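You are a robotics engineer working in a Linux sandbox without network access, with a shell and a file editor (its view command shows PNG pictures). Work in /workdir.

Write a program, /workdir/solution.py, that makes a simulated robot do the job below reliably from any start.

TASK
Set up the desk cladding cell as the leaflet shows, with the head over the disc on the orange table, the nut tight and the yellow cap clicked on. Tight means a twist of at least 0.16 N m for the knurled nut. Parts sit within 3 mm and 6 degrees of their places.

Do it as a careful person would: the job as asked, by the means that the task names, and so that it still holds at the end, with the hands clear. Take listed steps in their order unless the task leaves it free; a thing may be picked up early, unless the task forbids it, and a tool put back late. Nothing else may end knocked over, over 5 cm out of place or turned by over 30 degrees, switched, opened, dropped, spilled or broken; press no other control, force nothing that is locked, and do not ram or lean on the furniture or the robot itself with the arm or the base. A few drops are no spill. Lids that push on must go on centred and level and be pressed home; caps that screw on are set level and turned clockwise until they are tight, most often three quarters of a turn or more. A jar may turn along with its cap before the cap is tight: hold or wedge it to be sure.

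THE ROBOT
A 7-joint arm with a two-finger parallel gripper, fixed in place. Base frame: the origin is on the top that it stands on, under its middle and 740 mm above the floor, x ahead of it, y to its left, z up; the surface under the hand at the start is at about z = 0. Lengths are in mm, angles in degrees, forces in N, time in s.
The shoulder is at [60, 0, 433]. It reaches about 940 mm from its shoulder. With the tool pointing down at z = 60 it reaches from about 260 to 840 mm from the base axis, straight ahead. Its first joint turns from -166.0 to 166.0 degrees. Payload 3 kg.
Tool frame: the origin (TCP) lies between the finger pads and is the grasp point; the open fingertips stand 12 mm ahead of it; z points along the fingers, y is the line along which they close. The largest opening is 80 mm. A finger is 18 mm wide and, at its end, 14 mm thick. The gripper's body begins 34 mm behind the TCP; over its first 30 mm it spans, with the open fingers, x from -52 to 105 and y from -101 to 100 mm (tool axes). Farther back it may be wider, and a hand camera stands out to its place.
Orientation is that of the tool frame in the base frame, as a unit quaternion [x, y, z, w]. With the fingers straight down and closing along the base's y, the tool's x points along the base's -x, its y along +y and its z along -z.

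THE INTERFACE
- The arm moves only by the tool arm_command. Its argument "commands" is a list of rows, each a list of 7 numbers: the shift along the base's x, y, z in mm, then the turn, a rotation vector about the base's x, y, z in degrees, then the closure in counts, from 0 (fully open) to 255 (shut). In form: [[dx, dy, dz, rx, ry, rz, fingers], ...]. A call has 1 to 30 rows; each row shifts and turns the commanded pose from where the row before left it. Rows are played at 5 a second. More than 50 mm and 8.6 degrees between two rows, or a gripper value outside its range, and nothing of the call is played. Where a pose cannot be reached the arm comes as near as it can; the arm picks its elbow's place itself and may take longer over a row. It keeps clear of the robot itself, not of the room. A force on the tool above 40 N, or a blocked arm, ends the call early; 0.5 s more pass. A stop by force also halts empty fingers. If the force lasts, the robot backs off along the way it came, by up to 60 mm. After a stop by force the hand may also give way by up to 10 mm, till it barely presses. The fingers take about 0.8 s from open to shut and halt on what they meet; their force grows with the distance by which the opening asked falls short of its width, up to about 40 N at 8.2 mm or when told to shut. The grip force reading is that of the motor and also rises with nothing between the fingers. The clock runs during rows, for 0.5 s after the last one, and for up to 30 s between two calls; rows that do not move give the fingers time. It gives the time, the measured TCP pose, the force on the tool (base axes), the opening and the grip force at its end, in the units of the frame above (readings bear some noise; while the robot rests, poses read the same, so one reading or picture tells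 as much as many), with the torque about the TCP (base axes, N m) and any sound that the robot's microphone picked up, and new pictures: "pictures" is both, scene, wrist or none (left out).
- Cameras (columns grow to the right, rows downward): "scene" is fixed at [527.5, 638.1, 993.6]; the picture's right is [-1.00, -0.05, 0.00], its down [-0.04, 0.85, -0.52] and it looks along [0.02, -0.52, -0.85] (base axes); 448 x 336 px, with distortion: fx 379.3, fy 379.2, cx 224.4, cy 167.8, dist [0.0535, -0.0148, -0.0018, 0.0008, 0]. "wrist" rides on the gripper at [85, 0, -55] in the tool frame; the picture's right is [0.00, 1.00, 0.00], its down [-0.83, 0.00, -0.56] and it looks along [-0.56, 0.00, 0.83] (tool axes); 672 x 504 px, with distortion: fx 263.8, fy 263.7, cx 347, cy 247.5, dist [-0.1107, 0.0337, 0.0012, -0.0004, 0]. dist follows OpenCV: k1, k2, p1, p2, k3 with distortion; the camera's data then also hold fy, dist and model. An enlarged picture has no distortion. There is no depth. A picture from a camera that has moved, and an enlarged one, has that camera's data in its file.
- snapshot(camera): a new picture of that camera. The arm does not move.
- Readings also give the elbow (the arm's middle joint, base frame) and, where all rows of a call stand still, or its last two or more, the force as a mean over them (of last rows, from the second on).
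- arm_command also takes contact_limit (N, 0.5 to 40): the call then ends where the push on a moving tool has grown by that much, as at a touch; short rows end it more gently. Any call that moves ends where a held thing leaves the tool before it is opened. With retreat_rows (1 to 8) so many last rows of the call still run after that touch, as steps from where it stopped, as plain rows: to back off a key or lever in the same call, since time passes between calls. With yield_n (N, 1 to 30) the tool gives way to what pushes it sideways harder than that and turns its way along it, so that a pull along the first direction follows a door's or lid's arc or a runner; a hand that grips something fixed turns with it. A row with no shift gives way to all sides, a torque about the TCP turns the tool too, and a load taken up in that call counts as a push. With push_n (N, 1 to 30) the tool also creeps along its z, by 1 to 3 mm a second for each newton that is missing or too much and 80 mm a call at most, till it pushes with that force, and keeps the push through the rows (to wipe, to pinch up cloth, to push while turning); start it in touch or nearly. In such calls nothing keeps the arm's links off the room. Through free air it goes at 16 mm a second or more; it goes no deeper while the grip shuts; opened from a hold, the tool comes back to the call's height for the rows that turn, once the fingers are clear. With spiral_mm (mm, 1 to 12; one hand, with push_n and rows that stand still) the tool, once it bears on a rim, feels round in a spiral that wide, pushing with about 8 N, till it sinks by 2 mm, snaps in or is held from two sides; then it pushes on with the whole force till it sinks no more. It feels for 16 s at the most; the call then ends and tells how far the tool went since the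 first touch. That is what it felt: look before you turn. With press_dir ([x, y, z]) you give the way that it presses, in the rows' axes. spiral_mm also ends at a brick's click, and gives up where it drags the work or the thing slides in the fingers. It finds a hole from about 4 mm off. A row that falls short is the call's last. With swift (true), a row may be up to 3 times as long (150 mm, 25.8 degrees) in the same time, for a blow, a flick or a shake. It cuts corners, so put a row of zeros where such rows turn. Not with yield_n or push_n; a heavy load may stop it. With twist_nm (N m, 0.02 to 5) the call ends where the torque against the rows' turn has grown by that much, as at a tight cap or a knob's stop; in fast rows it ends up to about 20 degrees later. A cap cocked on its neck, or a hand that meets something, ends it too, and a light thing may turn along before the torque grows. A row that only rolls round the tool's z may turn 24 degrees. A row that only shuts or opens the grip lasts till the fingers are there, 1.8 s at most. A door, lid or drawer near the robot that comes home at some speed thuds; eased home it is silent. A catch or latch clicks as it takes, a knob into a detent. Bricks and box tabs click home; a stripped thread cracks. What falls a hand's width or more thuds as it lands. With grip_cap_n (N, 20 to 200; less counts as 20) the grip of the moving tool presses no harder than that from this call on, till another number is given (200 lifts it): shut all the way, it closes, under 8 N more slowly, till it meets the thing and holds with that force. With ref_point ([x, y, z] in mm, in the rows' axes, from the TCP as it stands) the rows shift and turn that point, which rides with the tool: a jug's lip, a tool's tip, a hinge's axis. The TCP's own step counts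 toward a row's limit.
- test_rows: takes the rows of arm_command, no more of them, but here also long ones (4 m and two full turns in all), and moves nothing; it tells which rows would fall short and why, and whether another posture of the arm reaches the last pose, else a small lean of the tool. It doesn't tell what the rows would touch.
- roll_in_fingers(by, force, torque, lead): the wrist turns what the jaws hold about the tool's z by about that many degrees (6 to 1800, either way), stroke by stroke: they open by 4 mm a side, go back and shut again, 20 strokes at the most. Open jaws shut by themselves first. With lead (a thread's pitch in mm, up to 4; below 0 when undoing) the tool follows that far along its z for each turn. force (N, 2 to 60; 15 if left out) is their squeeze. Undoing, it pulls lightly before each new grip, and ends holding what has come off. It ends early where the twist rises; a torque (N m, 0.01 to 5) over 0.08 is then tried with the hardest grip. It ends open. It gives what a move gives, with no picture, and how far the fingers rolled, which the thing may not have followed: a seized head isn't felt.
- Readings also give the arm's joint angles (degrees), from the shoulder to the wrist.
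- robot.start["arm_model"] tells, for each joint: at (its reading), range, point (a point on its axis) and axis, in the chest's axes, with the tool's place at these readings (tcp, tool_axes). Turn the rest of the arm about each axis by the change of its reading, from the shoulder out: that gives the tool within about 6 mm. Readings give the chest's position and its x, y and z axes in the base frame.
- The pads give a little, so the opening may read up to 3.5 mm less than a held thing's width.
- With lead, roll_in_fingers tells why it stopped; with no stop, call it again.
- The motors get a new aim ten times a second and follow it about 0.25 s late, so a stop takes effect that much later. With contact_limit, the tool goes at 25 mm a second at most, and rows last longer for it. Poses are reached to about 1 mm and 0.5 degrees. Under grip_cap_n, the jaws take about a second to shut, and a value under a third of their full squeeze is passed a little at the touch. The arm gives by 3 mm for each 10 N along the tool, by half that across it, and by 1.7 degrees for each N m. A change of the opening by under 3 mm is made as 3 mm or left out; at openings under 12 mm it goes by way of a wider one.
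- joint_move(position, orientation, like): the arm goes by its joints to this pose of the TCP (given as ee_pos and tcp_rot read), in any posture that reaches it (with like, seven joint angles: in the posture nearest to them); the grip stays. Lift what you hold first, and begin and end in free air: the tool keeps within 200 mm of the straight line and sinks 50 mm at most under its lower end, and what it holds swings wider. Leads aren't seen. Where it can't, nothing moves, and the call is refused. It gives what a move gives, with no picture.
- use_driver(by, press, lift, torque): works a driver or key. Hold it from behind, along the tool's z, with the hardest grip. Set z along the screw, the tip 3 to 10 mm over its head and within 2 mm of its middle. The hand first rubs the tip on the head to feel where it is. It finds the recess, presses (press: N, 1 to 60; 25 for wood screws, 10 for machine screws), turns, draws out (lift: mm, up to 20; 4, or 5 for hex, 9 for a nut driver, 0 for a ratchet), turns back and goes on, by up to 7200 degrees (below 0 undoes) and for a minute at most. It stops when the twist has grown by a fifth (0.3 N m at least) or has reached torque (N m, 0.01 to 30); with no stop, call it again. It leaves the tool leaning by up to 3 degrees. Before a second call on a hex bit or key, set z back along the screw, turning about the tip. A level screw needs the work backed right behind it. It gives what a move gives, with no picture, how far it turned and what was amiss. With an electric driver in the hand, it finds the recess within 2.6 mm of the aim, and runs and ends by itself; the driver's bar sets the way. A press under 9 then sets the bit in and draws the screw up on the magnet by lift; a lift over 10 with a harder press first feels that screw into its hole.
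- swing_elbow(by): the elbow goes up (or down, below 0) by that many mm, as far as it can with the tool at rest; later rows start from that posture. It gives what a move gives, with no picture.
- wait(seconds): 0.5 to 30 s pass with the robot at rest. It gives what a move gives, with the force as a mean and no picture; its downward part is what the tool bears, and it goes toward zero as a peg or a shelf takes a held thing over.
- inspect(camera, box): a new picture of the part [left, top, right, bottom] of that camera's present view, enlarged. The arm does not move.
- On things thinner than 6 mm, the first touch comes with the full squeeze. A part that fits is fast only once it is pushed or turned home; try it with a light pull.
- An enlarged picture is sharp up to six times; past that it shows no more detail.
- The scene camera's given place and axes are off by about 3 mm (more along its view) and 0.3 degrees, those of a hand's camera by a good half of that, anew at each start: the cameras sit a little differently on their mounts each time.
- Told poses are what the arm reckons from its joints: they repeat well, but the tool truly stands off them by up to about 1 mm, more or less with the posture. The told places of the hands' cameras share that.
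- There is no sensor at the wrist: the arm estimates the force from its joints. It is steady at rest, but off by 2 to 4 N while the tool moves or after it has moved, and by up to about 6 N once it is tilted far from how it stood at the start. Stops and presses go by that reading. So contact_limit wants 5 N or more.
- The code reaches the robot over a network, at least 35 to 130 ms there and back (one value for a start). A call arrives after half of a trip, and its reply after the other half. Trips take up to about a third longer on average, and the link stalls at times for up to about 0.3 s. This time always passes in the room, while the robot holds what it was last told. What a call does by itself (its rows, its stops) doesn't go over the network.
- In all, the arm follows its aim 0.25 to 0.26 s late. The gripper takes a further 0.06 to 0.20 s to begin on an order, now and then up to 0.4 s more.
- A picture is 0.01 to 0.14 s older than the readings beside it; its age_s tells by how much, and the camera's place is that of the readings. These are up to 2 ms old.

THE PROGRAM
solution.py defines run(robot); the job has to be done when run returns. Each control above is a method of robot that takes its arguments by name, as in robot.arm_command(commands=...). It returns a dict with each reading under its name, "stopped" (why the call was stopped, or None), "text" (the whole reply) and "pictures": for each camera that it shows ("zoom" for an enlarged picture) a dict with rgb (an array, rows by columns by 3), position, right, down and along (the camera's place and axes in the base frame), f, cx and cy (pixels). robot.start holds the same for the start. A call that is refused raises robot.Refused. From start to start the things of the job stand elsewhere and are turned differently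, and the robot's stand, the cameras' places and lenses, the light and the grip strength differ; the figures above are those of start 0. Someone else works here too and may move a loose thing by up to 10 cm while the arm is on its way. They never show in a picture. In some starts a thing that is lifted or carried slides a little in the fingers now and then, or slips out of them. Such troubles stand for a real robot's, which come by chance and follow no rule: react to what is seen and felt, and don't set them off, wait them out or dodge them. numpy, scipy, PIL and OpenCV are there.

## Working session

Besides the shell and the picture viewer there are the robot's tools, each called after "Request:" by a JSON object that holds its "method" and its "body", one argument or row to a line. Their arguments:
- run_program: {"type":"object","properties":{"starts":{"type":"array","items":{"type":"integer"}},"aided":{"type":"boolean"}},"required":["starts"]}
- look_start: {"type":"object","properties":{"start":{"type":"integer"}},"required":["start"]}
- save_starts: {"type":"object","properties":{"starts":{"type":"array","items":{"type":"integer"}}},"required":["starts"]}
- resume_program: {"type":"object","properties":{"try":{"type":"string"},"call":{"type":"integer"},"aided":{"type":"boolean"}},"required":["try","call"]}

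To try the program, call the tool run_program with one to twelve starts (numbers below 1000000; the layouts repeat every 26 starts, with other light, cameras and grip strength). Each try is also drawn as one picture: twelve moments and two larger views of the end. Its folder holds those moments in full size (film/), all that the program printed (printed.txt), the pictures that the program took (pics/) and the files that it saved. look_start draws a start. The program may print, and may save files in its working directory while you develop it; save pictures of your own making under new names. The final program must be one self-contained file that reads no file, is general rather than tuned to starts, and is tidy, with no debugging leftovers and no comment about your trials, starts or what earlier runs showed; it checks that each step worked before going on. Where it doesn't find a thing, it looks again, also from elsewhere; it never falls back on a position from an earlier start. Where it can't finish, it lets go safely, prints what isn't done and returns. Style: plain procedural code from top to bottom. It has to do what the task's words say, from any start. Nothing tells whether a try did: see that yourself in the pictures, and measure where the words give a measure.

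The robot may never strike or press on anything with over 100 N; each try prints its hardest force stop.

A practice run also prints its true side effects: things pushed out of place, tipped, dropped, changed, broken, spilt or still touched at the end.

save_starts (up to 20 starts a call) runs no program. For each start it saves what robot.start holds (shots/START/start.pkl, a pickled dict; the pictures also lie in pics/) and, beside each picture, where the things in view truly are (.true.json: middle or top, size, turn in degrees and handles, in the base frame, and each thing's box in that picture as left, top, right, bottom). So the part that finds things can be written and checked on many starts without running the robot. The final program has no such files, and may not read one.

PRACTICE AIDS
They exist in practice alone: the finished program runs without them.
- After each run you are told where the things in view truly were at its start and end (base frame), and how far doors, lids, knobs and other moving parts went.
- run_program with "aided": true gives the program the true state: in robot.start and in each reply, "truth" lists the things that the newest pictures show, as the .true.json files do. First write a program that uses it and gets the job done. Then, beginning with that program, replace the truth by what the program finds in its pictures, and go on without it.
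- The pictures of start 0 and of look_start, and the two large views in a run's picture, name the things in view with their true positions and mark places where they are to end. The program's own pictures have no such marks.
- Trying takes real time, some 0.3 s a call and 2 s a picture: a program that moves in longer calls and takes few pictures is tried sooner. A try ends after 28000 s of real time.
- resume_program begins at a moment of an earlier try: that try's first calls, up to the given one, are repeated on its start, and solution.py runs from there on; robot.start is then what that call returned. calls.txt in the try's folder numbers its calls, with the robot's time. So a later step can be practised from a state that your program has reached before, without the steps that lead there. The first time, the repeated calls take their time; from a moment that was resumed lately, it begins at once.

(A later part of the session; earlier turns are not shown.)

```bash
cd /workdir && cat src/30_arm.py src/40_pictures.py
```

```text
# ---------------------------------------------------------------- the arm's joints

def learn_arm(start):
    model, origin, axes = start["arm_model"], np.array(start["chest position"]), np.array(start["chest axes"])
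    S.rest = np.radians(model["at"])
    S.low, S.high = np.radians(np.array(model["range"]) + [4, -4]).T
    S.low[3] = np.radians(33)
    S.pivots, S.axes = np.array(model["point"]) @ axes + origin, unit(np.array(model["axis"]) @ axes)
    S.rest_tool = pose(np.array(model["tcp"]) @ axes + origin,
                       Rotation.from_matrix((np.array(model["tool_axes"]) @ axes).T).as_matrix())
    S.shoulder = S.pivots[0]


def forward(joints):
    """Tool poses, and the joints' pivots and axes, for rows of joint angles."""
    n = len(joints)
    R, shift = np.tile(np.eye(3), (n, 1, 1)), np.zeros((n, 3))
    pivots, axes = np.empty((n, 7, 3)), np.empty((n, 7, 3))
    for j in range(7):
        pivots[:, j], axes[:, j] = R @ S.pivots[j] + shift, R @ S.axes[j]
        K, a = np.cross(np.eye(3), S.axes[j]), (joints[:, j] - S.rest[j])[:, None, None]
        R = R @ (np.eye(3) + np.sin(a) * K + (1 - np.cos(a)) * (K @ K))
        shift = pivots[:, j] - R @ S.pivots[j]
    T = np.tile(np.eye(4), (n, 1, 1))
    T[:, :3, :3], T[:, :3, 3] = R, shift
    return T @ S.rest_tool, pivots, axes


def inverse(tools, joints):
    """Joint angles near the given ones for each tool pose, and whether they reach it."""
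    joints, left = np.clip(joints, S.low, S.high), np.arange(len(tools))
    for _ in range(25):
        T, pivots, axes = forward(joints[left])
        twist = Rotation.from_matrix(tools[left, :3, :3] @ T[:, :3, :3].transpose(0, 2, 1)).as_rotvec()
        error = np.concatenate([(tools[left, :3, 3] - T[:, :3, 3]) / 300, twist], 1)
        J = np.concatenate([np.cross(axes, T[:, None, :3, 3] - pivots) / 300, axes], 2)
        off = np.linalg.norm(error, axis=1) > 0.002
        left, error, J = left[off], error[off], J[off]
        if not len(left):
            break
        for _ in range(2):
            step = (J @ np.linalg.solve(J.transpose(0, 2, 1) @ J + 5e-4 * np.eye(6), error[..., None]))[..., 0]
            J = J * ~((joints[left] <= S.low) & (step < 0) | (joints[left] >= S.high) & (step > 0))[..., None]
        joints[left] = np.clip(joints[left] + step / np.maximum(1, np.abs(step).max(1, keepdims=True) / 0.4), S.low, S.high)
    return joints, ~np.isin(np.arange(len(tools)), left)


def awkwardness(joints):
    room = np.degrees(np.minimum(joints - S.low, S.high - joints))
    return (1.2 * joints[..., 2] ** 2 + 0.4 * joints[..., 4] ** 2
            + (np.maximum(0, 1 - room / [15, 10, 15, 12, 15, 15, 25]) ** 2).sum(-1))


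def postures(tools, ground, rise=0):
    """The easiest joint angles for each tool pose and their awkwardness, infinite where there are none.

    The tool must also be able to go straight up from there by the rise.
    """
    seeds = np.radians([[-1.2 * swung, 15, swung, 115, 0, 45, 0] for swung in (0, -45, 45)]
                       + [[0, 20, 0, 150, flipped, 0, 0] for flipped in (-140, 140)])
    tools = np.repeat(tools, len(seeds), 0)
    start, reach = np.tile(seeds, (len(tools) // len(seeds), 1)), tools[:, :2, 3] - S.shoulder[:2]
    start[:, 0] += np.arctan2(reach[:, 1], reach[:, 0])
    spin = forward(start)[0][:, :3, :3].transpose(0, 2, 1) @ tools[:, :3, :3]
    roll, midway = np.arctan2(spin[:, 1, 0] - spin[:, 0, 1], spin[:, 0, 0] + spin[:, 1, 1]), (S.low[6] + S.high[6]) / 2
    start[:, 6] = (roll - midway + np.pi) % (2 * np.pi) + midway - np.pi
    joints, good = inverse(tools, start)
    good &= arm_room(ground, joints) > 0
    cost = np.full(len(tools), np.inf)
    if good.any():
        above, reached = inverse(lifted(tools[good], rise), joints[good])
        reached &= np.abs(above - joints[good]).max(1) < 0.7
        cost[good] = np.where(reached, np.maximum(awkwardness(joints[good]), awkwardness(above)), np.inf)
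    best = len(seeds) * np.arange(len(tools) // len(seeds)) + cost.reshape(-1, len(seeds)).argmin(1)
    return joints[best], cost[best]


# ---------------------------------------------------------------- room to move

MAP_CORNER, MAP_SIZE = np.array([-700, -1100]), (960, 1104)


def grow(heights, cells):
    return cv2.dilate(heights, cv2.getStructuringElement(cv2.MORPH_ELLIPSE, (2 * cells + 1, 2 * cells + 1)))


def map_index(points, pitch=2):
    index = ((points[..., :2] - MAP_CORNER) / pitch).astype(int)
    return tuple(np.clip(index[..., k], 0, MAP_SIZE[k] * 2 // pitch - 1) for k in (0, 1))


def height_map(without=(), floor=0):
    """Heights of all known things on a 2 mm grid, widened by 2, 6 and 14 mm and by the arm's girth."""
    heights = np.full(MAP_SIZE, floor, np.float32)
    for name, T in S.things.items():
        if name not in without and name != S.held:
            shape = WOBBLY_NOZZLE if name == "nozzle" and T[2, 2] > 0.9 and T[2, 3] < 10 else SHAPES[name]
            points = apply(T, skin(shape, 4 if name in ROOM + ["leaflet"] else 1.4))
            np.maximum.at(heights, map_index(points), points[:, 2])
    tight = grow(heights, 1)
    wide = grow(tight, 2)
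    coarse = heights.reshape(MAP_SIZE[0] // 4, 4, -1, 4).max((1, 3))
    girth = np.max([grow(coarse, cells) + rise for cells, rise in ((8, 22), (7, 42), (5, 57), (3, 63))], 0)
    return SimpleNamespace(bare=heights, tight=tight, wide=wide, roomy=grow(wide, 4), girth=girth)


def headroom(heights, poses, points):
    """For each pose, how far the points that ride with it stay above the heights."""
    points, poses, gaps = points.astype(np.float32), poses.astype(np.float32), []
    for some in np.array_split(poses, 1 + len(poses) // 30):
        world = points @ some[:, :3, :3].transpose(0, 2, 1) + some[:, None, :3, 3]
        gaps.append((world[..., 2] - heights[map_index(world)]).min(1))
    return np.concatenate(gaps)


def arm_room(ground, joints):
    """How far the wrist, the forearm and the elbow stay above the things on the desk, and off the shoulder."""
    T, pivots, axes = forward(joints)
    wrist, side, back = pivots[:, 5], axes[:, 5], -axes[:, 4]
    balls = np.stack([T[:, :3, 3] - 205 * T[:, :3, 2], wrist, wrist + 70 * side, wrist + 60 * (side + back),
                      wrist + 50 * side + 130 * back, wrist + 25 * side + 200 * back, wrist + 270 * back, pivots[:, 3]], 1)
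    own_base = np.linalg.norm(balls[..., :2] - S.shoulder[:2], axis=-1) < 230
    own_base[:, :5] = False
    gaps = [np.linalg.norm(balls[:, :5] - (S.shoulder + side * axes[:, 1:2]), axis=-1) - 145 for side in (-70, 70)]
    return np.hstack([*gaps, np.where(own_base, 99, balls[..., 2] - ground.girth[map_index(balls, 8)])]).min(1)


def arm_solids():
    """The links of the arm as rods, each with its pose."""
    (tool,), (pivots,), _ = forward(S.joints[None])
    ends = S.shoulder * [1, 1, 0], S.shoulder, pivots[3], pivots[5], tool[:3, 3] - 190 * tool[:3, 2]
    return {f"link {k}": ((rod(0, 0, -50, 50 + round(np.linalg.norm(last - first), -1), 72),), pose(first, swing(Z, last - first)))
            for k, (first, last) in enumerate(zip(ends, ends[1:]))}


def carried_points():
    points = [skin(HAND, 14), skin(fingers(S.opening), 10)]
    if S.held:
        points.append(apply(S.in_hand, skin(SHAPES[S.held], 9)))
    return np.concatenate(points)


# ---------------------------------------------------------------- moving

def note(reply):
    """Keeps the readings of a reply."""
    S.tool = pose(reply["ee_pos"], Rotation.from_quat(reply["tcp_rot"]).as_matrix())
    S.joints, S.opening, S.force = np.radians(reply["joint angles"]), reply["opening"], np.array(reply["force"])
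    S.heard += str(reply.get("heard", ""))
    dbg_reply(reply)  #DBG
    return reply


def play(rows, **options):
    """Plays rows, and keeps track of the pose that the arm is told to hold."""
    for first in range(0, len(rows), 30):
        batch = np.array(rows[first:first + 30], float)
        reply = note(S.robot.arm_command(commands=[[*row, S.closure] for row in batch.tolist()], **options))
        for row in batch:
            S.aim = about(S.aim[:3, 3], row) @ S.aim
        if reply["stopped"] or "push_n" in options or "out of reach" in reply["text"]:
            S.aim = S.tool
            break
    return reply


def steps_between(first, last, stride):
    step = np.concatenate([last[:3, 3] - first[:3, 3], rotation_between(first, last)])
    n = int(max(np.linalg.norm(step[:3]) / stride, np.linalg.norm(step[3:]) / 6)) + 1
    return [step / n] * n


def off_by(tool):
    return np.linalg.norm(tool[:3, 3] - S.tool[:3, 3]), np.linalg.norm(rotation_between(S.tool, tool))


def check_arrival(tool, reply):
    if S.held and S.opening < S.held_width - (0.5 if S.held in SHEETS else 2):
        raise Trouble(f"the {S.held} slipped in the fingers")
    if reply["stopped"] or max(off_by(tool)) > 4:
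        raise Trouble(f"the arm stopped {off_by(tool)[0]:.0f} mm short: {reply['stopped']}")


def line(*tools, stride=25, **options):
    """Goes through the poses in straight lines."""
    rows = [row for first, last in zip((S.aim,) + tools, tools) for row in steps_between(first, last, stride)]
    check_arrival(tools[-1], play(rows, **options))


def closure_for(opening):
    return int(round(255 * (1 - np.clip(opening, 0, 80) / 80.2)))


def set_jaws(opening):
    S.closure = closure_for(opening)
    play([np.zeros(6)] * 2)


def by_joints(tool, joints, halvings=3):
    """Goes to a pose in the given posture. A way that the robot refuses is taken in halves."""
    try:
        reply = note(S.robot.joint_move(position=tool[:3, 3].tolist(), like=np.degrees(joints).tolist(),
                                        orientation=Rotation.from_matrix(tool[:3, :3]).as_quat().tolist()))
    except S.robot.Refused:
        log("   refused", halvings, np.degrees(S.joints).round(), np.degrees(joints).round(), sys.exc_info()[1])  #DBG
        if not halvings:
            return line(tool)
        halfway = (S.joints + joints) / 2
        by_joints(forward(halfway[None])[0][0], halfway, halvings - 1)
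        return by_joints(tool, joints, halvings - 1)
    log("   posture off", np.degrees(S.joints - joints).round()) if np.abs(S.joints - joints).max() > 0.2 else 0  #DBG
    S.aim = tool if max(off_by(tool)) < 2 else S.tool
    check_arrival(tool, reply)


def sweep(first, last):
    """Joint angles at short steps along the way between two postures."""
    return np.linspace(first, last, int(np.abs(last - first).max() / 0.03) + 2)


def straight_up(tool, joints):
    """Poses from this one upward, as far as the arm gets, each with its joint angles."""
    way = [(tool, joints)]
    while tool[2, 3] < 430:
        tool = lifted(tool, 45)
        (joints,), (good,) = inverse(tool[None], joints[None])
        if not good or np.abs(joints - way[-1][1]).max() > 0.35:
            break
        way.append((tool, joints))
    return way


def climb(way, ground, points):
    """A way that gets higher than the straight one, found by trying small swerves, leans and swings of the elbow."""
    ways = [way[:k + 1] for k in range(len(way))]
    for _ in range(40):
        ways.sort(key=lambda way: 30 * awkwardness(way[-1][1]) + 4 * len(way) - way[-1][0][2, 3])
        if ways[0][-1][0][2, 3] > 380:
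            break
        parents = [ways[int(k) % len(ways)] for k in S.chance.exponential(12, 120)]
        steps = S.chance.normal([0, 0, 22, 0, 0, 0], [20, 20, 16, 5, 5, 4], (120, 6)) * S.chance.uniform(0.3, 1.3, (120, 1))
        tools = np.array([about(way[-1][0][:3, 3], step) @ way[-1][0] for way, step in zip(parents, steps)])
        before = np.array([way[-1][1] for way in parents])
        after, good = inverse(tools, before + S.chance.normal(0, 0.12, before.shape))
        good &= (np.abs(after - before).max(1) < 0.4) & (arm_room(ground, after) > 0)
        for share in 1, 0.65, 0.3:
            between = forward(before[good] + share * (after - before)[good])[0]
            good[good] = headroom(ground.wide, between, points) > 4
        ways += [parents[k] + [(tools[k], after[k])] for k in np.flatnonzero(good)]
    return ways[0]


def crossing(ups, downs, ground, points):
    """The postures along the lowest clear way from the foot of one way up to the foot of another, or None."""
    cramped = arm_room(ground, S.joints[None])[0] <= 5
    for i, j in sorted(np.ndindex(len(ups), len(downs)), key=sum):
        path = sweep(ups[i][1], downs[j][1])
        poses, clear = forward(path)[0], arm_room(ground, path) > 5
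        if clear[clear[:12].argmax() * cramped:].all() and headroom(ground.roomy, poses, points).min() > 18:
            length = np.linalg.norm(np.diff(poses[:, :3, 3], axis=0), axis=1).sum()
            between = np.linspace(0, len(path) - 1, int(length / 350) + 2)[1:-1].astype(int)
            log("travel", i, j, "to", downs[0][0][:3, 3], "q", np.degrees(downs[0][1]).round())  #DBG
            return [joints for _, joints in ups[:i + 1]] + list(path[between]) + [joints for _, joints in downs[j::-1]]


def strain(first, lasts, ground, points):
    """How long, awkward and cramped the ways from one posture to each of some others are."""
    paths = np.linspace(first, lasts, 3 + int(np.abs(lasts - first).max() / 0.07))
    joints = paths.reshape(-1, 7)
    poses = forward(joints)[0]
    lacks = [6 - headroom(ground.wide, poses, points), 35 - headroom(ground.roomy, poses, points), 10 - arm_room(ground, joints)]
    burden = 1 + awkwardness(joints) + [12, 1.5, 12] @ np.sqrt(np.maximum(lacks, 0))
    travelled = np.linalg.norm(np.diff(poses[:, :3, 3].reshape(len(paths), -1, 3), axis=0), axis=2).sum(0)
    length = travelled / 200 + np.linalg.norm(lasts - first, axis=1)
    return length * (length + burden.reshape(len(paths), -1).mean(0))


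def eased(stops, ground, points):
    """Shifts and drops the stops of a winding way, by trial, to make it short and roomy."""
    for scale in np.geomspace(0.1, 0.02, 30):
        for k in range(len(stops) - 2, 0, -1):
            slack = (stops[k - 1] + stops[k + 1]) / 2 - stops[k]
            tries = stops[k] + S.chance.normal(0, scale, (16, 7)) + S.chance.random((16, 1)) ** 2 * slack
            tries = np.clip([stops[k - 1], stops[k], *tries], S.low, S.high)
            best = sum(strain(stops[k + side], tries, ground, points) for side in (-1, 1)).argmin()
            stops[k:k + 1] = [tries[best]] if best else []
    return stops


def travel(tool, joints, ground):
    """Goes by the joints to a pose in free air: up, across as low as is clear, and down."""
    points, ends = carried_points(), (straight_up(S.tool, S.joints), straight_up(tool, joints))
    stops = crossing(*ends, ground, points)
    for _ in range(4):
        if not stops:
            log("climbing")  #DBG
            stops = crossing(*[climb(way, ground, points) for way in ends], ground, points)
            stops = stops and eased(stops, ground, points)
    if not stops:
        raise Trouble("there is no clear way for the arm")
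    for stop in stops[1:-1]:
        by_joints(forward(stop[None])[0][0], stop)
    by_joints(tool, joints)
# ---------------------------------------------------------------- pictures

def make_view(picture, camera=None):
    """A picture with its camera's pose T, corrected as far as that camera is known, and with what may hide things in it."""
    T = pose(picture["position"], Rotation.from_matrix(
        np.stack([picture["right"], picture["down"], picture["along"]], 1)).as_matrix())
    rgb = np.asarray(picture["rgb"])
    view = SimpleNamespace(T=T, f=picture["f"], centre=np.array([picture["cx"], picture["cy"]]), lens=picture.get("dist"),
                           rgb=rgb, soft=cv2.GaussianBlur(rgb.astype(np.float32) + 20, (0, 0), 0.8),
                           in_front={}, mask=None, slack=0)
    view.level = np.percentile(view.soft.mean(2), 75)
    if camera == "wrist":
        view.tool, view.joints = pose(S.tool[:3, 3], T[:3, :3] @ S.mount[:3, :3].T), S.joints
        view.T = view.tool @ S.mount @ nudge(S.mount_error)
        view.in_front = {"hand": (PALM + fingers(S.opening), view.tool)}
    if camera == "scene":
        view.tool, view.T, view.slack = S.tool, S.cameras["scene"].T, 0.3
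        view.in_front = {"hand": (HAND + fingers(S.opening), S.tool), **arm_solids()}
    if S.held:
        view.in_front[S.held] = SHAPES[S.held], view.tool @ S.in_hand
    dbg_view(view)  #DBG
    return view


def project(view, points):
    local = unapply(view.T, points)
    flat = local[..., :2] / np.maximum(local[..., 2:], 1e-3)
    if view.lens is not None:
        k1, k2, p1, p2 = view.lens[:4]
        x, y = flat[..., 0], flat[..., 1]
        r2 = np.minimum(x * x + y * y, 6)
        gain = 1 + k1 * r2 + k2 * r2 * r2
        flat = np.stack([x * gain + 2 * p1 * x * y + p2 * (r2 + 2 * x * x),
                         y * gain + p1 * (r2 + 2 * y * y) + 2 * p2 * x * y], -1)
    return view.centre + view.f * flat


def in_picture(view, pixels, border=3):
    return ((pixels > border) & (pixels < np.array(view.rgb.shape[1::-1]) - 1 - border)).all(-1)


def sample(image, pixels):
    """An image's values at any array of pixel places."""
    flat = pixels.reshape(-1, 2).astype(np.float32)
    grid = np.concatenate([flat, np.zeros((-len(flat) % 2048, 2), np.float32)]).reshape(-1, 2048, 2)
    values = cv2.remap(image, grid, None, cv2.INTER_LINEAR, borderMode=cv2.BORDER_REPLICATE)
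    return values.reshape(grid.size // 2, -1)[:len(flat)].reshape(pixels.shape[:-1] + (-1,))


def enlarged(camera, frame):
    return make_view(S.robot.inspect(camera=camera, box=np.round(frame).astype(int).tolist())["pictures"]["zoom"], camera)


def close_up(points, margin=0, camera="wrist"):
    """A new view, enlarged round some points."""
    S.cameras["wrist"].T = S.tool @ S.mount
    whole = S.cameras[camera]
    size = np.array(whole.rgb.shape[1::-1])
    pixels = np.clip(project(whole, points), 0, size)
    spare = margin * whole.f / np.linalg.norm(np.mean(points, 0) - whole.T[:3, 3])
    half = size / 2 * np.clip(((np.ptp(pixels, axis=0) + 2 * spare + 8) / size).max(), 1 / 6, 0.98)
    centre = np.clip((pixels.min(0) + pixels.max(0)) / 2, half, size - half)
    return enlarged(camera, np.concatenate([centre - half, centre + half]))


def look_down(spot, height, ground, face=None):
    """Takes the hand's camera over a spot, or as near as the arm gets; or to one side, to see a face that points so."""
    tools, costs = [], []
    inward = unit((S.shoulder - spot) * [1, 1, 0])
    for back, side in product((-160, -80, 0, 80, 160, 240, 320), [0] if face is None else (-150, 0, 150)):
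        shift = back * inward + side * np.cross(Z, inward)
        eye = np.array([*spot[:2], height]) + shift
        for yaw in range(0, 360, 45):
            R = swing(-Z, unit(spot - eye)) @ turn(Z, yaw) @ turn(Y, 16) @ DOWN
            tools.append(pose(eye - R @ S.mount[:3, 3], R))
            costs.append(np.linalg.norm(shift) / 60 + (0 if face is None else max(0, 140 - abs(shift @ face)) / 15))
    joints, effort = postures(np.array(tools), ground)
    cost = costs + effort + 0.3 * np.abs(joints - S.joints).max(1)
    cost[headroom(ground.roomy, np.array(tools), carried_points()) < 25] = np.inf
    if not np.isfinite(cost.min()):
        raise Trouble("the camera can't be taken there")
    travel(tools[cost.argmin()], joints[cost.argmin()], ground)


def overview():
    """A view, enlarged twice, of what lies ahead of the fingers."""
    width, height = S.cameras["wrist"].rgb.shape[1::-1]
    return enlarged("wrist", [width / 4, height / 14, 3 * width / 4, height / 14 + height / 2])


def begin(robot):
    S.robot, S.held, S.closure, S.mount_error = robot, None, 0, np.zeros(6)
    S.things, S.seated, S.heard = {"stand": pose()}, {}, ""
    S.chance = np.random.default_rng(0)
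    learn_arm(robot.start)
    note(robot.start)
    S.aim = S.tool
    S.cameras = {name: make_view(picture) for name, picture in robot.start["pictures"].items()}
    S.mount = np.linalg.inv(S.tool) @ S.cameras["wrist"].T
```

```bash
cd /workdir && cat src/50_fitting.py
```

```text
# ---------------------------------------------------------------- fitting solids to pictures

def outline(name, T):
    return apply(T, skin(SHAPES[name], 12))


def in_sight(view, name, points):
    """Which points lie in the picture with no other known thing in front of them."""
    eye = view.T[:3, 3]
    pixels = project(view, points)
    keep = in_picture(view, pixels)
    if view.mask is not None and keep.any():
        keep &= sample(view.mask, pixels)[:, 0] > 0.5
    ignored = SHEETS + ROOM + [S.held] + (FIXED if name in FIXED else ["cell"])
    others = {other: (SHAPES[other], T) for other, T in S.things.items() if other not in ignored}
    for other, (shape, T) in {**others, **view.in_front}.items():
        if other != name and keep.any():
            ray, offset = unit(points - eye), apply(T, middle(shape)) - eye
            near = keep & (np.linalg.norm(np.cross(ray, offset), axis=1) < radius(shape) + 1)
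            keep[near] = ~hidden(shape, unapply(T, points[near]), unapply(T, eye))
    return keep


def edges_in_view(view, name, T):
    """The edges of a thing that a view should show. Of a sheet only the outline counts."""
    shape, eye = SHAPES[name], unapply(T, view.T[:3, 3])
    points, directions = edges(shape, eye, np.clip(radius(shape) / 25, 1, 4))
    keep = in_sight(view, name, apply(T, points))
    if name in SHEETS:
        outward = points - middle(shape)
        on_face = np.abs(outward) > skin(shape, 6).max(0) - middle(shape) - 0.01
        keep &= (on_face & (outward * (eye - points) > 0)).sum(1) < 2
    return points[keep], directions[keep]


def copies(name, views):
    """Copies of the views to fit a thing to. A sheet is also told from the bright rails behind it by hue alone."""
    return [SimpleNamespace(**{**vars(view), "soft": soft, "first": view.T}) for view in views
            for soft in ([view.soft / view.soft.sum(2, keepdims=True)] if name in SHEETS else []) + [view.soft]]


def edge_offsets(view, points, directions, reach):
    """For each edge point: the way across the edge, how far that way the picture's edge lies, and its clearness."""
    across = unit(np.cross(points - view.T[:3, 3], directions))
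    pitch = max(np.median(unapply(view.T, points)[:, 2]) / view.f, reach / 25, 0.12)
    reach = max(reach, 1.5 * pitch)
    steps = pitch * np.arange(-int(reach / pitch) - 2, int(reach / pitch) + 3)
    here = project(view, points)
    sideways, along = project(view, points + across) - here, project(view, points + directions * 1.5 * pitch) - here
    profile = sum(sample(view.soft, (here + k * along)[:, None] + steps[:, None] * sideways[:, None]) for k in (-1, 0, 1))
    slope = np.linalg.norm(profile[:, 2:] - profile[:, :-2], axis=2) / profile.mean((1, 2))[:, None]
    before, peak, after, steps = slope[:, :-2], slope[:, 1:-1], slope[:, 2:], steps[2:-2]
    score = (peak >= before) * (peak > after) * (peak > 0.045) * np.minimum(peak, 0.4) * np.exp(-3 * (steps / reach) ** 2)
    best = np.arange(len(points)), score.argmax(1)
    between = 0.5 * (before - after)[best] / (before - 2 * peak + after - 1e-6)[best]
    offset = steps[best[1]] + pitch * np.clip(between, -0.5, 0.5)
    return across, offset, (score[best] > 0) * np.minimum(peak[best] / 0.12, 1) / (1 + (2.5 * offset / reach) ** 2) ** 2


def levers(points, across, centre):
    """How the edges move across themselves with a shift and with a turn, in degrees, about a centre."""
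    return np.concatenate([across, np.radians(np.cross(points - centre, across))], 1)


def fit(name, guess, views, doubt, reach=4, axes=np.eye(3), slack=0.15, mount_doubt=0.001):
    """The pose T that best explains the views, with the share and the surplus length of edges that they confirm.

    doubt tells how far the guess may be off in shifts along, and turns about, the given axes. Each view's
    camera may be off by the slack, and all of them alike by mount_doubt; that error is given too.
    """
    views, frame = copies(name, views), np.kron(np.eye(2), axes)
    camera_doubt = np.kron([max(slack, view.slack) for view in views] + [mount_doubt], [1, 1, 1, 0.1, 0.1, 0.1])
    prior = block_diag(np.diag(camera_doubt ** -2.0), frame @ np.diag(np.asarray(doubt, float) ** -2) @ frame.T)
    centre, steps, T = apply(guess, middle(SHAPES[name])), np.zeros((len(views) + 2, 6)), guess
    for k, reach in enumerate(np.geomspace(reach, 0.7, 9 if reach < 7 else 15)):
        if k % 3 == 0:
            outlines = [edges_in_view(view, name, T) for view in views]
        normal, pull, shown = prior.copy(), -prior @ steps.ravel(), []
        for i, (view, (points, directions)) in enumerate(zip(views, outlines)):
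            if len(points) > 20:
                world = apply(T, points)
                across, offset, weight = edge_offsets(view, world, directions @ T[:3, :3].T, reach)
                shown.append(np.sqrt(weight))
                J = np.zeros((len(points), len(steps), 6))
                J[:, i] = J[:, -2] = -levers(unapply(view.T, world), across @ view.T[:3, :3], 0)
                J[:, -1] = levers(world, across, centre + steps[-1, :3])
                J, weight = J.reshape(len(points), -1), 2 * weight / max(reach, 1)
                normal, pull = normal + J.T @ (J * weight[:, None]), pull + J.T @ (weight * offset)
        steps += np.linalg.solve(normal, pull).reshape(-1, 6)
        T = about(centre, steps[-1]) @ guess
        for view, step in zip(views, steps):
            view.T = view.first @ nudge(step + steps[-2])
    newest = shown[-1].mean() if shown else 0
    shown = np.concatenate(shown + [np.zeros(5)])
    return SimpleNamespace(T=T, share=shown.mean(), newest=newest, surplus=(shown - 0.45).sum(), mount_error=steps[-2])


def scan(name, T, views, frame, spans, count=3):
    """The poses near T whose edges match the views best. Spans list shifts along, and turns about, a frame's axes."""
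    steps = np.array(list(product(*map(np.atleast_1d, spans))), float)
    turns, score = turn(steps[:, 3:], 1).astype(np.float32), np.zeros(len(steps))
    for view in copies(name, views):
        points, directions = edges_in_view(view, name, T)
        some = slice(None, None, 1 + len(points) // 200)
        points, directions = apply(T, points[some]), directions[some] @ T[:3, :3].T
        across = 0.9 * unit(np.cross(points - view.T[:3, 3], directions))
        view.T = np.linalg.inv(frame) @ view.T
        for first in range(0, len(steps) * (len(points) > 20), 2000):
            batch = slice(first, first + 2000)
            a, b = (sample(view.soft, project(view, unapply(frame, points + side) @ turns[batch].transpose(0, 2, 1)
                                              + steps[batch, None, :3])) for side in (across, -across))
            score[batch] += np.minimum(np.linalg.norm(a - b, axis=2) / (a + b).sum(2), 0.06).mean(1)
    found, leverage = [], np.repeat([1, np.radians(radius(SHAPES[name]))], 3)
    for _ in range(count):
        best = steps[score.argmax()]
        found.append(frame @ nudge(best) @ np.linalg.inv(frame) @ T)
        score[np.linalg.norm((steps - best) * leverage, axis=1) < 3] = -1
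    return found


def tint(values):
    """Redness and blueness of logarithmic colours."""
    return values[..., 0] - values[..., 1], values[..., 2] - values[..., 1]


def colour_fits(name, T, views):
    """Whether the views show the part's colour where it would stand."""
    shape, colours = SHAPES[name], []
    surface = skin(shape, 4)[np.abs(distance(shape, skin(shape, 4))) < 0.2]
    for view in views:
        points = apply(T, surface[~hidden(shape, surface, unapply(T, view.T[:3, 3]))])
        points = points[in_sight(view, name, points)]
        if len(points):
            colours.append(np.log(sample(view.soft, project(view, points)) / view.level))
    if not colours:
        return False
    colour = np.median(np.concatenate(colours), 0)
    log("      colour", name, np.array([*tint(colour), colour.mean()])) if DBG.colour else 0  #DBG
    return all(low <= value <= high for value, (low, high) in zip([*tint(colour), colour.mean()], COLOURS[name]))


def register(views, name, doubt):
    """Corrects the pose of views from the scene's camera by a thing whose own pose is known."""
    place, span, results = S.things[name], np.arange(-3 * doubt, 3.1 * doubt, 0.75), []
    for seen in scan(name, place, views, views[0].T, [span, span, 0, 0, 0, 0]):
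        T = place @ np.linalg.inv(seen) @ views[0].T
        shifted = [SimpleNamespace(**{**vars(view), "T": T, "slack": 0}) for view in views]
        result = fit(name, place, shifted, [0.01] * 6, 2, slack=0.01, mount_doubt=doubt)
        results.append((result.share, T @ nudge(result.mount_error)))
    share, T = max(results, key=lambda result: result[0])
    log("register", name, share, unapply(T, S.things[name][:3, 3]) - unapply(views[0].T, S.things[name][:3, 3]), [round(float(r[0]), 2) for r in results])  #DBG
    if share > 0.4:
        for view in views:
            view.T = T


# ---------------------------------------------------------------- searching

def resting(name, rotation, spot=(0, 0)):
    """The pose of a part that lies on the desk, turned so, with its middle over a spot."""
    centre = rotation @ middle(SHAPES[name])
    return pose([spot[0] - centre[0], spot[1] - centre[1], -(skin(SHAPES[name], 2) @ rotation[2]).min()], rotation)


def upended(name, T):
    return T @ about(middle(SHAPES[name]), [0, 0, 0, 0, 180, 0])


def uncovered(view, without):
    """The view, with a mask of the pixels in which no known thing stands."""
    mask = np.pad(np.ones(np.subtract(view.rgb.shape[:2], 8), np.float32), 4)
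    solids = {name: (SHAPES[name], T) for name, T in S.things.items() if name not in without}
    for shape, T in {**solids, **view.in_front}.values():
        for piece in shape:
            points = apply(T, skin((piece[:-1] + (False,),), 12))
            points = points[unapply(view.T, points)[:, 2] > 0.3 * np.linalg.norm(points - view.T[:3, 3], axis=1)]
            if len(points):
                cv2.fillConvexPoly(mask, cv2.convexHull(project(view, points).astype(np.int32)), 0)
    return SimpleNamespace(**{**vars(view), "mask": cv2.erode(mask, np.ones((7, 7)))})


def level_grid(spot, spread, height):
    span = np.arange(-spread, spread, 2.0)
    return np.stack(np.broadcast_arrays(spot[0] + span, spot[1] + span[:, None], height), -1)


def peaks(scores, least, apart):
    """The indices of the local maxima of a grid of scores, the highest first."""
    tops = np.argwhere((scores > least) & (scores == cv2.dilate(scores, np.ones((apart, apart)))))
    return sorted(map(tuple, tops), key=lambda top: -scores[top])


def edge_map(views, places):
    """The edges that the views show on a level grid of places, as complex numbers."""
    total, weights = 0, 1e-6
    for view in views:
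        pixels, rays = project(view, places), unit(view.T[:3, 3] - places)
        blur = 0.7 * view.f / (view.T[2, 3] - places[0, 0, 2])
        flat = np.log(sample(cv2.GaussianBlur(view.soft, (0, 0), blur), pixels))
        field = ((cv2.Scharr(flat, -1, 0, 1) - 1j * cv2.Scharr(flat, -1, 1, 0)) ** 2).sum(2) / 32 ** 2
        weight = sample(view.mask, pixels)[..., 0] * (rays @ view.T[:3, 2] < 0) * rays[..., 2] ** 10
        total, weights = total + weight * field / (np.abs(field) + 0.06 ** 2), weights + weight
    return gaussian_filter(total / weights, 0.6).astype(np.complex64)


def likely_poses(name, stance, views, spot, spread):
    """Scores and poses round a spot at which the upper edges of a thing in this stance match the views, the best first."""
    points, directions = edges(SHAPES[name], unapply(stance, Z * 1e5), 1.5)
    points, directions = apply(stance, points), directions @ stance[:3, :3].T
    level = np.abs(directions[:, 2]) < 0.75
    height = np.percentile(points[level, 2], 55, method="nearest")
    keep = level & (np.abs(points[:, 2] - height) < 14)
    points, directions = points[keep] @ [1, 1j, 0], directions[keep] @ [1, 1j, 0]
    places = level_grid(spot, spread, height)
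    spectrum = fft2(edge_map(views, places))
    standing = name in ROUND and abs(stance[2, 2]) > 0.99
    yaws = np.linspace(0, 360, 1 if standing else 24 + int(np.abs(points).max()), endpoint=False)
    scores = []
    for spin in np.exp(1j * np.radians(yaws)):
        pattern, at = np.zeros(spectrum.shape, np.complex64), np.round(points * spin / 2)
        np.add.at(pattern, (at.imag.astype(int), at.real.astype(int)), (directions * spin) ** 2 / len(points))
        scores.append(ifft2(spectrum * fft2(pattern).conj()).real)
    best, which = np.max(scores, 0), np.argmax(scores, 0)
    return [(best[top] * len(points) ** 0.3, pose(places[top] * [1, 1, 0], turn(Z, yaws[which[top]])) @ stance)
            for top in peaks(best, 0.2, 7)[:30]]


def novelties(views, earlier, spot, spread):
    """Places at which the views show edges that earlier views from the same poses did not, the plainest first."""
    places, gain = level_grid(spot, spread, 20), 0
    for view, old in zip(views, earlier):
        view = uncovered(view, FIXED)
        now, then = (edge_map([SimpleNamespace(**{**vars(one), "mask": view.mask})], places) for one in (view, old))
        gain = np.maximum(gain, gaussian_filter(np.maximum(np.minimum(np.abs(now - then), np.abs(now)) - 0.25, 0), 6))
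    DBG.gain = gain  #DBG
    log("novelties", [(places[top][:2].round(), round(float(gain[top]), 3)) for top in peaks(gain, 0.01, 25)[:6]])  #DBG
    return [places[top] for top in peaks(gain, 0.12, 25)]


def clashes(name, T):
    """Whether a part in this pose would lie well within the desk or another thing."""
    points = apply(T, skin(SHAPES[name], 8))
    return points[:, 2].min() < -4 or any((distance(SHAPES[other], unapply(place, points)) < -3).mean() > 0.2
                                          for other, place in S.things.items() if other not in (name, S.held))


def settle(name, guess, views, masked):
    """The best fit near a rough guess. It has to hold both with and without the edges of other things."""
    lean, centre = 0.3 if abs(guess[2, 2]) > 0.99 else 5, apply(guess, middle(SHAPES[name]))

    def refined(T):
        return fit(name, T, masked, [8, 8, lean if len(views) > 1 else 0.3, lean, lean, 8], 5, slack=0.7)

    best = refined(guess)
    if best.share > 0.15 and lean > 1:
        spans = np.arange(-14, 15, 2), np.arange(-14, 15, 2), 0, 0, 0, np.arange(-12, 13, 6)
        others = [T for yaw in (0, 90, 180, 270)
                  for T in scan(name, about(centre, [0, 0, 0, 0, 0, yaw]) @ guess, masked, pose(centre), spans, 1 if yaw else 3)]
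        best = max(best, *map(refined, others + [best.T]), key=lambda result: result.surplus)
    if best.share > 0.35:
        best = min(best, fit(name, best.T, views, [0.1] * 6, 2, slack=0.7), key=lambda result: result.share)
    log("   cand", name, apply(best.T, middle(SHAPES[name])), "tilt", round(angle(best.T[:3, 2], Z)), round(best.share, 2), round(best.surplus))  #DBG
    return best


def search(name, views, spot, spread):
    """Fits of a part that rests on the desk anywhere round a spot, the best first."""
    found = []
    for rest in RESTS[name] + LEANING.get(name, []):
        masked = [uncovered(view, (name, "holder" if rest == UPRIGHT else "")) for view in views]
        guesses = (T for _, T in likely_poses(name, resting(name, turn(rest, 1)), masked, spot, spread)
                   if colour_fits(name, T, views) and not clashes(name, T))
        results = [settle(name, T, views, masked) for T in islice(guesses, 3)]
        found += [result for result in results if result.share > 0.36 and colour_fits(name, result.T, views)]
        found.sort(key=lambda result: -result.surplus)
        if found and is_plain(found[0]):
            break
    return found


def tilts(name):
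    """Rotations that bring each side of a part to the top, about 20 degrees apart."""
    for polar in range(0, 91 if name in REVERSIBLE + list(MARKS) else 181, 15 if name in ROUND else 18):
        count = 1 if name in ROUND else max(1, 4 * round(4 * np.sin(np.radians(polar))))
        for azimuth in np.arange(count) * 360 / count:
            yield turn(Y, polar) @ turn(Z, azimuth)


def search_askew(name, views, spot):
    """Fits of a part that lies near a spot at any tilt and on anything. The first view is from above."""
    shape, ground, above = SHAPES[name], height_map(), [uncovered(views[0], [*FIXED, *S.seated])]
    levels = np.arange(spot[2], max(spot[2], ground.roomy[map_index(spot)]) + 20, 30)
    stands = [pose(Z * level - rotation @ middle(shape), rotation) for rotation in tilts(name) for level in levels]
    guesses = [guess for stand in stands for guess in likely_poses(name, stand, above, spot, 40 + round(radius(shape)))[:6]]
    guesses = (T for _, T in sorted(guesses, key=lambda guess: -guess[0])
               if np.linalg.norm((apply(T, middle(shape)) - spot)[:2]) < 30 + radius(shape) / 2 and colour_fits(name, T, views[:1]))
    for guess in islice(guesses, 20):
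        centre, near = apply(guess, middle(shape)), (-1.5, 0, 1.5)
        along_ray = pose(centre, swing(Z, views[0].T[:3, 3] - centre))
        (T,) = scan(name, guess, views, along_ray, [near, near, np.arange(-24, 25, 3), (-8, 0, 8), (-8, 0, 8), 0], 1)
        for reach in 5, 3:
            result = fit(name, T, views, [6, 6, 6, 12, 12, 12], reach, slack=0.4)
            T = result.T
        result.T = upended(name, T) if name in REVERSIBLE and T[2, 2] < 0 else T
        log("   cand", name, apply(T, middle(shape)), "tilt", round(angle(guess[:3, 2], Z)), round(angle(T[:3, 2], Z)), round(result.share, 2), round(result.surplus), headroom(ground.wide, T[None], skin(shape, 4))[0])  #DBG
        if headroom(ground.wide, T[None], skin(shape, 4))[0] < 4 and any(colour_fits(name, T, [view]) for view in views):
            yield result


def is_plain(result):
    return result.T[2, 2] > 0.99 and result.share > 0.52 and result.surplus > 20


def find_leaflet(views):
    """Tries poses behind the holder for the one whose outline parts warm paper from what is round it."""
    shifts = np.stack(np.meshgrid(np.arange(130, 330, 6), np.arange(200, 480, 8), 0), -1).reshape(-1, 1, 3)
    foot, side = np.linspace(-200, 200, 20), np.linspace(10, 200, 8)
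    best, guess = -np.inf, None
    for yaw in np.arange(-21, 22, 1.5):
        lean, score = pose(rotation=turn(Z, yaw) @ turn(Y, 27)), 0
        rims = np.array([[(0, y, inset) for y in foot] + [(0, s * (210 - inset), z) for z in side for s in (-1, 1)]
                         for inset in (4, -5)])
        points = apply(S.things["cell"], apply(lean, rims)[:, None] + shifts)
        for view in views:
            pixels = project(view, points)
            inner, outer = np.log(sample(view.soft, pixels)) @ [1, 0, -0.6]
            score = score + (np.clip(inner - outer, -0.1, 0.1) * in_picture(view, pixels).all(0)).sum(1)
        if score.max() > best:
            best, guess = score.max(), S.things["cell"] @ pose(shifts[score.argmax(), 0]) @ lean
    return fit("leaflet", guess, views, [5, 5, 0.1, 0.1, 0.1, 1], slack=0.7).T


def orange_spot(view):
    """Where the largest orange patch of a view lies if it is the cell's table, or None."""
    redness, blueness = tint(np.log(view.soft))
    count, _, stats, centres = cv2.connectedComponentsWithStats(((redness > 0.4) & (blueness < -0.1)).astype(np.uint8))
    if count < 2:
        return None
    largest = 1 + stats[1:, cv2.CC_STAT_AREA].argmax()
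    ray = view.T[:3, :3] @ [*((centres[largest] - view.centre) / view.f), 1]
    depth = (44 - view.T[2, 3]) / min(ray[2], -0.1)
    return view.T[:3, 3] + ray * depth if stats[largest, cv2.CC_STAT_AREA] * (depth / view.f) ** 2 > 2500 else None


def find_cell(view):
    spot = orange_spot(view)
    guesses = [] if spot is None else likely_poses("cell", pose(), [uncovered(view, FIXED)], spot, 200)
    results = [fit("cell", T, [view], [9, 9, 0.3, 0.3, 0.3, 5], 6, slack=2) for _, T in guesses[:3]]
    log("cell", spot, [(round(r.share, 2), round(r.surplus)) for r in results])  #DBG
    return max((r for r in results if r.share > 0.5), key=lambda r: r.surplus, default=None)
```

```bash
cd /workdir && cat src/60_planning.py
```

```text
# ---------------------------------------------------------------- choosing grasps

@lru_cache(None)
def grasps(name):
    """The tool poses in a part's frame that hold it, each with the jaws' width and a cost."""
    found, points = [], skin(SHAPES[name], 4)
    for x, y, z, spin, width, cost in GRIPS[name]:
        for lean in range(-170, 181, 10):
            tool = pose([x, y, z], turn(Z, spin) @ turn(Y, lean) @ DOWN) @ pose(-PAD * Z)
            if distance(HAND, unapply(tool, points)).min() > 4:
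                found.append((tool, width, cost))
    return [np.array(column) for column in zip(*found)]


def variants(name, T):
    """The poses of a part that look the same as this one."""
    spins = np.array([0] if name == "arm" else range(0, 360, 15) if name in ROUND else [0, 180])
    if name in ROUND and abs(T[2, 2]) < 0.98:
        spins = np.degrees(np.arctan2(T[2, 1], T[2, 0])) + np.array([0, 180])
    poses = [T @ pose(rotation=turn(Z, spin)) for spin in spins]
    return np.array(poses + [upended(name, other) for other in poses if name in REVERSIBLE and T[2, 2] < 0.3])


def alike(name, T, near):
    """The variant of a part's pose that is turned most like another pose."""
    if name in ROUND:
        return pose(T[:3, 3], swing(near[:3, 2], T[:3, 2]) @ near[:3, :3])
    return min(variants(name, T), key=lambda other: np.linalg.norm(rotation_between(other, near)))


def seat_pose(seat):
    return S.things[seat.host] @ seat.at if seat.host else seat.at


def stances(name, seat, putting):
    """The poses that a part may have in the fingers at a seat, and which of them are tipped.

    A sheet may be taken, and a little less racked, askew. A part may be put on the desk by an edge, to tip onto its face.
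    """
    stands, tipped = variants(name, seat_pose(seat)), []
    if name in SHEETS and seat.host != "plate":
        pivot, tilts = (Z * 0, (0, -4, 4)) if seat.host else (Z * (SHAPES[name][0][4] - 9), range(-25, 26, 5))
        stands = np.concatenate([stands @ about(pivot, [0, 0, 0, tilt, 0, 0]) for tilt in tilts])
    elif putting and not seat.host:
        for T, axis in product(stands, (X, -X, Y, -Y)):
            on_edge, farther = (T @ about(middle(SHAPES[name]), [0, 0, 0, *tilt * axis]) for tilt in (25, 45))
            lowest = outline(name, on_edge)[:, 2].min()
            if outline(name, farther)[:, 2].min() < lowest:
                tipped.append(lifted(on_edge, -lowest))
    return np.array([*stands, *tipped]), np.arange(len(stands) + len(tipped)) >= len(stands)


def options_at(name, seat, ground, choice=None, putting=True):
    """For each grasp, the best way to stand at a seat with it: its cost, the part's pose, a drop, and joint angles."""
    holds, widths, hold_costs = choice or grasps(name)
    stands, tipped = stances(name, seat, putting)
    tools = stands[:, None] @ holds
    cost, drop, joints = np.full(tools.shape[:2], np.inf), np.zeros(tools.shape[:2]), np.zeros(tools.shape[:2] + (7,))
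    askew = np.abs(tools[..., 2, 1])
    usable = (tools[..., 2, 2] < (-0.995 if seat is SEATS["nut"] else -0.42)) & ((askew < 0.15) | (name in SHEETS))
    usable &= (hold_costs < ROUGH) | (seat.host is None)
    for width in set(widths):
        chosen = usable & (widths == width)
        jaws = np.concatenate([skin(fingers(width + room), 3) for room in (1, JAW_ROOM)])
        tight, wide = (np.minimum(headroom(heights, tools[chosen], jaws), headroom(heights, tools[chosen], skin(HAND, 7)) - 3)
                       for heights in (ground.tight, ground.wide))
        drop[chosen] = np.maximum(0, 1.4 - tight)
        cost[chosen] = np.where(drop[chosen] > seat.drop, np.inf, drop[chosen] / 10 + 1.2 * (wide < tight - 3) * (wide < 1))
    lean = np.arccos(np.clip(-tools[..., 2, 2], -1, 1))
    cost += lean + 2 * lean ** 2 + 12 * askew * (name in SHEETS) + ROUGH * tipped[:, None]
    chosen = np.isfinite(cost)
    if chosen.any():
        joints[chosen], effort = postures(tools[chosen], ground, seat.depth + 50 if seat.host else 70)
        cost[chosen] += effort
    best = cost.argmin(0), np.arange(len(holds))
    return SimpleNamespace(seat=seat, cost=cost[best], to_leave=cost[~tipped].min(0), stand=stands[best[0]], drop=drop[best],
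                           joints=joints[best])


def free_spot(ground):
    """A place on the desk with room round it, at an easy distance from the robot."""
    spots = apply(S.things["cell"], np.stack(np.meshgrid(range(-240, 121, 10), range(130, 561, 10), 0), -1).reshape(-1, 3))
    room = 2 * cv2.distanceTransform((ground.bare < 1).astype(np.uint8), cv2.DIST_L2, 5)[map_index(spots)]
    reach = np.linalg.norm(spots[:, :2] - S.shoulder[:2], axis=1)
    return spots[np.argmax(np.minimum(room, 125) - 0.35 * np.maximum(np.abs(reach - 520) - 50, 0))]


def stopovers(name, ground):
    """Seats at which a part can be put down, to be taken anew."""
    if name in SHEETS:
        return [seat for seat in IN_RACK if ground.tight[map_index(seat_pose(seat)[:3, 3])] < 40]
    spot = free_spot(ground)
    rests = [ON_CONE, TIP_UP] if name == "nozzle" else [rest for rest in RESTS[name] if rest != ON_HEAD]
    turns = [turn(Z, yaw) @ turn(rest, 1) for rest in rests
             for yaw in range(0, 1 if name in ROUND and rest == UPRIGHT else 360, 45)]
    return [IN_TUBE] * (name == "nozzle") + [Seat(None, resting(name, rotation, spot), 0, 0) for rotation in turns]


def overhung(name, without):
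    """Whether another loose part lies on this one."""
    above = height_map([other for other in S.things if other not in LOOSE or other in (name, *without, *S.seated)])
    points = apply(S.things[name], skin(SHAPES[name], 3))
    return (above.bare[map_index(points)] > points[:, 2].max() + 2).any()


def plan(name, seat, doubts=0, without=()):
    """The first move of the cheapest way to bring a part to a seat, or None. Doubts are extra costs of its grasps."""
    ground, here = height_map((name, *without)), S.things[name]
    holds, widths, hold_costs = choice = [column.copy() for column in grasps(name)]
    if S.held:
        holds[S.grasp] = np.linalg.inv(S.in_hand)
    elif name not in S.seated and overhung(name, without):
        return None
    source = Seat(None, here, S.seated[name].depth if name in S.seated else 20, 0)
    stops = [options_at(name, place, ground, choice, place is seat) for place in (source, seat)]
    stops[0].to_leave = np.where(np.arange(len(holds)) == S.grasp, 0, np.inf) if S.held else stops[0].cost + doubts
    stops[1].cost += doubts
    if (stops[0].to_leave + stops[1].cost + hold_costs).min() > REGRASP:
        stops += [options_at(name, place, ground, choice) for place in stopovers(name, ground)]
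    moves = np.array([[first.to_leave + last.cost for last in stops] for first in stops]) + hold_costs + REGRASP
    rest_of_way = np.where(np.arange(len(stops)) == 1, 0, np.inf)
    for _ in stops:
        rest_of_way[2:] = (moves.min(2) + rest_of_way).min(1)[2:]
    total = moves[0] + rest_of_way[:, None]
    if not np.isfinite(total.min()):
        return None
    to, k = np.unravel_index(total.argmin(), total.shape)
    ends = [SimpleNamespace(seat=stop.seat, stance=np.linalg.inv(seat_pose(stop.seat)) @ stop.stand[k], drop=stop.drop[k],
                            joints=stop.joints[k]) for stop in (stops[0], stops[to])]
    log("plan", name, "to", ends[1].seat.host, "final" if to == 1 else "stopover", "cost", total.min() - REGRASP, stops[0].to_leave[k], stops[to].cost[k], "grip", apply(holds[k], PAD * Z), "leans", [round(angle(-Z, (seat_pose(e.seat) @ e.stance @ holds[k])[:3, 2])) for e in ends], "askew", [round(90 - angle(-Z, (seat_pose(e.seat) @ e.stance @ holds[k])[:3, 1])) for e in ends], "drop", ends[1].drop)  #DBG
    return SimpleNamespace(name=name, grasp=k, hold=holds[k], width=widths[k], source=ends[0], target=ends[1])


def corridors(points, ground):
    """The headings and lengths by which a part can slide over the desk, each with the room that it gains."""
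    low, tall = (2 * cv2.distanceTransform((ground.bare < height).astype(np.uint8), cv2.DIST_L2, 5) for height in (1, 45))
    room, lengths = np.minimum(low, 30) + np.minimum(tall, 130) / 2, np.arange(0, 101, 5)
    for heading in range(0, 360, 5):
        moved = points + lengths[:, None, None] * (turn(Z, heading) @ X)
        rubbing = (moved[..., 2] + 3 < ground.bare[map_index(moved)]).sum(1)
        merit = room[map_index(moved)].mean(1) - np.abs(np.linalg.norm(moved[:, 0, :2] - S.shoulder[:2], axis=1) - 520) / 15
        for k in 8, 14, 20:
            if rubbing[:k + 1].max() <= rubbing[0] + 2 and merit[k] > merit[0] + 3:
                yield heading, lengths[k], merit[k] - merit[0]


def strokes_to_try(points, ground):
    """Ways to push a part, the simplest first: the heading, the length, four turns of the tool, its opening and its height."""
    plain = product(corridors(points, ground), range(0, 360, 90), [0], range(-25, 26, 5), (-0.1, 0.1), (0, 78), [3.5])
    strokes = np.array([(*way, *rest) for way, *rest in plain]).reshape(-1, 9)
    varied = strokes + S.chance.normal(size=strokes.shape) * [0, 0, 0, 0, 7, 10, 12, 0, 0]
    varied[:, 8] += S.chance.random(len(varied)) ** 2 * 0.6 * np.ptp(points[:, 2])
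    strokes = np.concatenate([strokes, varied])
    costs = np.abs(strokes[:, 4:]) @ [1 / 3, 1 / 5, 1 / 3, 1 / 40, 1] - strokes[:, 2]
    return np.delete(strokes[costs.argsort()], 2, 1)


def plan_push(name):
    """A stroke of the fingers that pushes a part into the open: its two ends, joint angles and an opening; or None."""
    ground, crowded, hand = height_map([name]), height_map(), skin(HAND, 9)
    points, centre = apply(S.things[name], skin(SHAPES[name], 5)), apply(S.things[name], middle(SHAPES[name]))
    foot, top = max(points[:, 2].min(), 0), points[:, 2].max()
    for margin, stroke in product(("tight", "bare"), strokes_to_try(points, ground)):
        heading, length, spin, skew, lean, askew, opening, tip = stroke
        way, R = turn(Z, heading) @ X, turn(Z, heading + spin + skew) @ turn(Y, lean) @ turn(X, askew) @ DOWN
        jaws = skin(fingers(opening), 4)
        finger = jaws[(jaws[:, 1] * R[2, 1] <= 0) | (opening == 0)] @ R.T
        low = finger[finger[:, 2] - finger[:, 2].min() < top - foot - tip]
        front = low[low @ way > (low @ way).max() - 3].mean(0)
        rear = centre + way * (((points - centre) @ way).min() - 3)
        tools = np.tile(pose([*(rear - front)[:2], foot + tip - finger[:, 2].min()], R), (25, 1, 1))
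        tools[:, :3, 3] += np.linspace(-4, length + 2, 25)[:, None] * way
        checks = (crowded, tools[:1], hand), (crowded, tools[:1], jaws), (ground, tools, jaws), (ground, tools, hand)
        if all(headroom(getattr(heights, margin), *what).min() > 2 for heights, *what in checks):
            joints, effort = postures(tools[[0, -1]], ground, 70)
            if effort.max() < 6 and np.abs(joints[0] - joints[1]).max() < 1:
                log("push", name, tools[0, :3, 3], tools[-1, :3, 3], margin, stroke, effort)  #DBG
                return tools[0], tools[-1], joints[0], opening


def hemmed_in_later(name):
    """Whether the parts that go on before this one would leave no way to take it."""
    if name not in S.things or np.linalg.norm(unapply(S.things["cell"], S.things[name][:3, 3])[:2]) > 240:
        return False
    now = dict(S.things)
    for other in LOOSE[:LOOSE.index(name)]:
        S.things[other] = seat_pose(SEATS[other])
    ground = height_map([other for other in LOOSE[LOOSE.index(name):]])
    S.things = now
    return np.isinf(options_at(name, Seat(None, now[name], 20, 0), ground, putting=False).cost).all()
```

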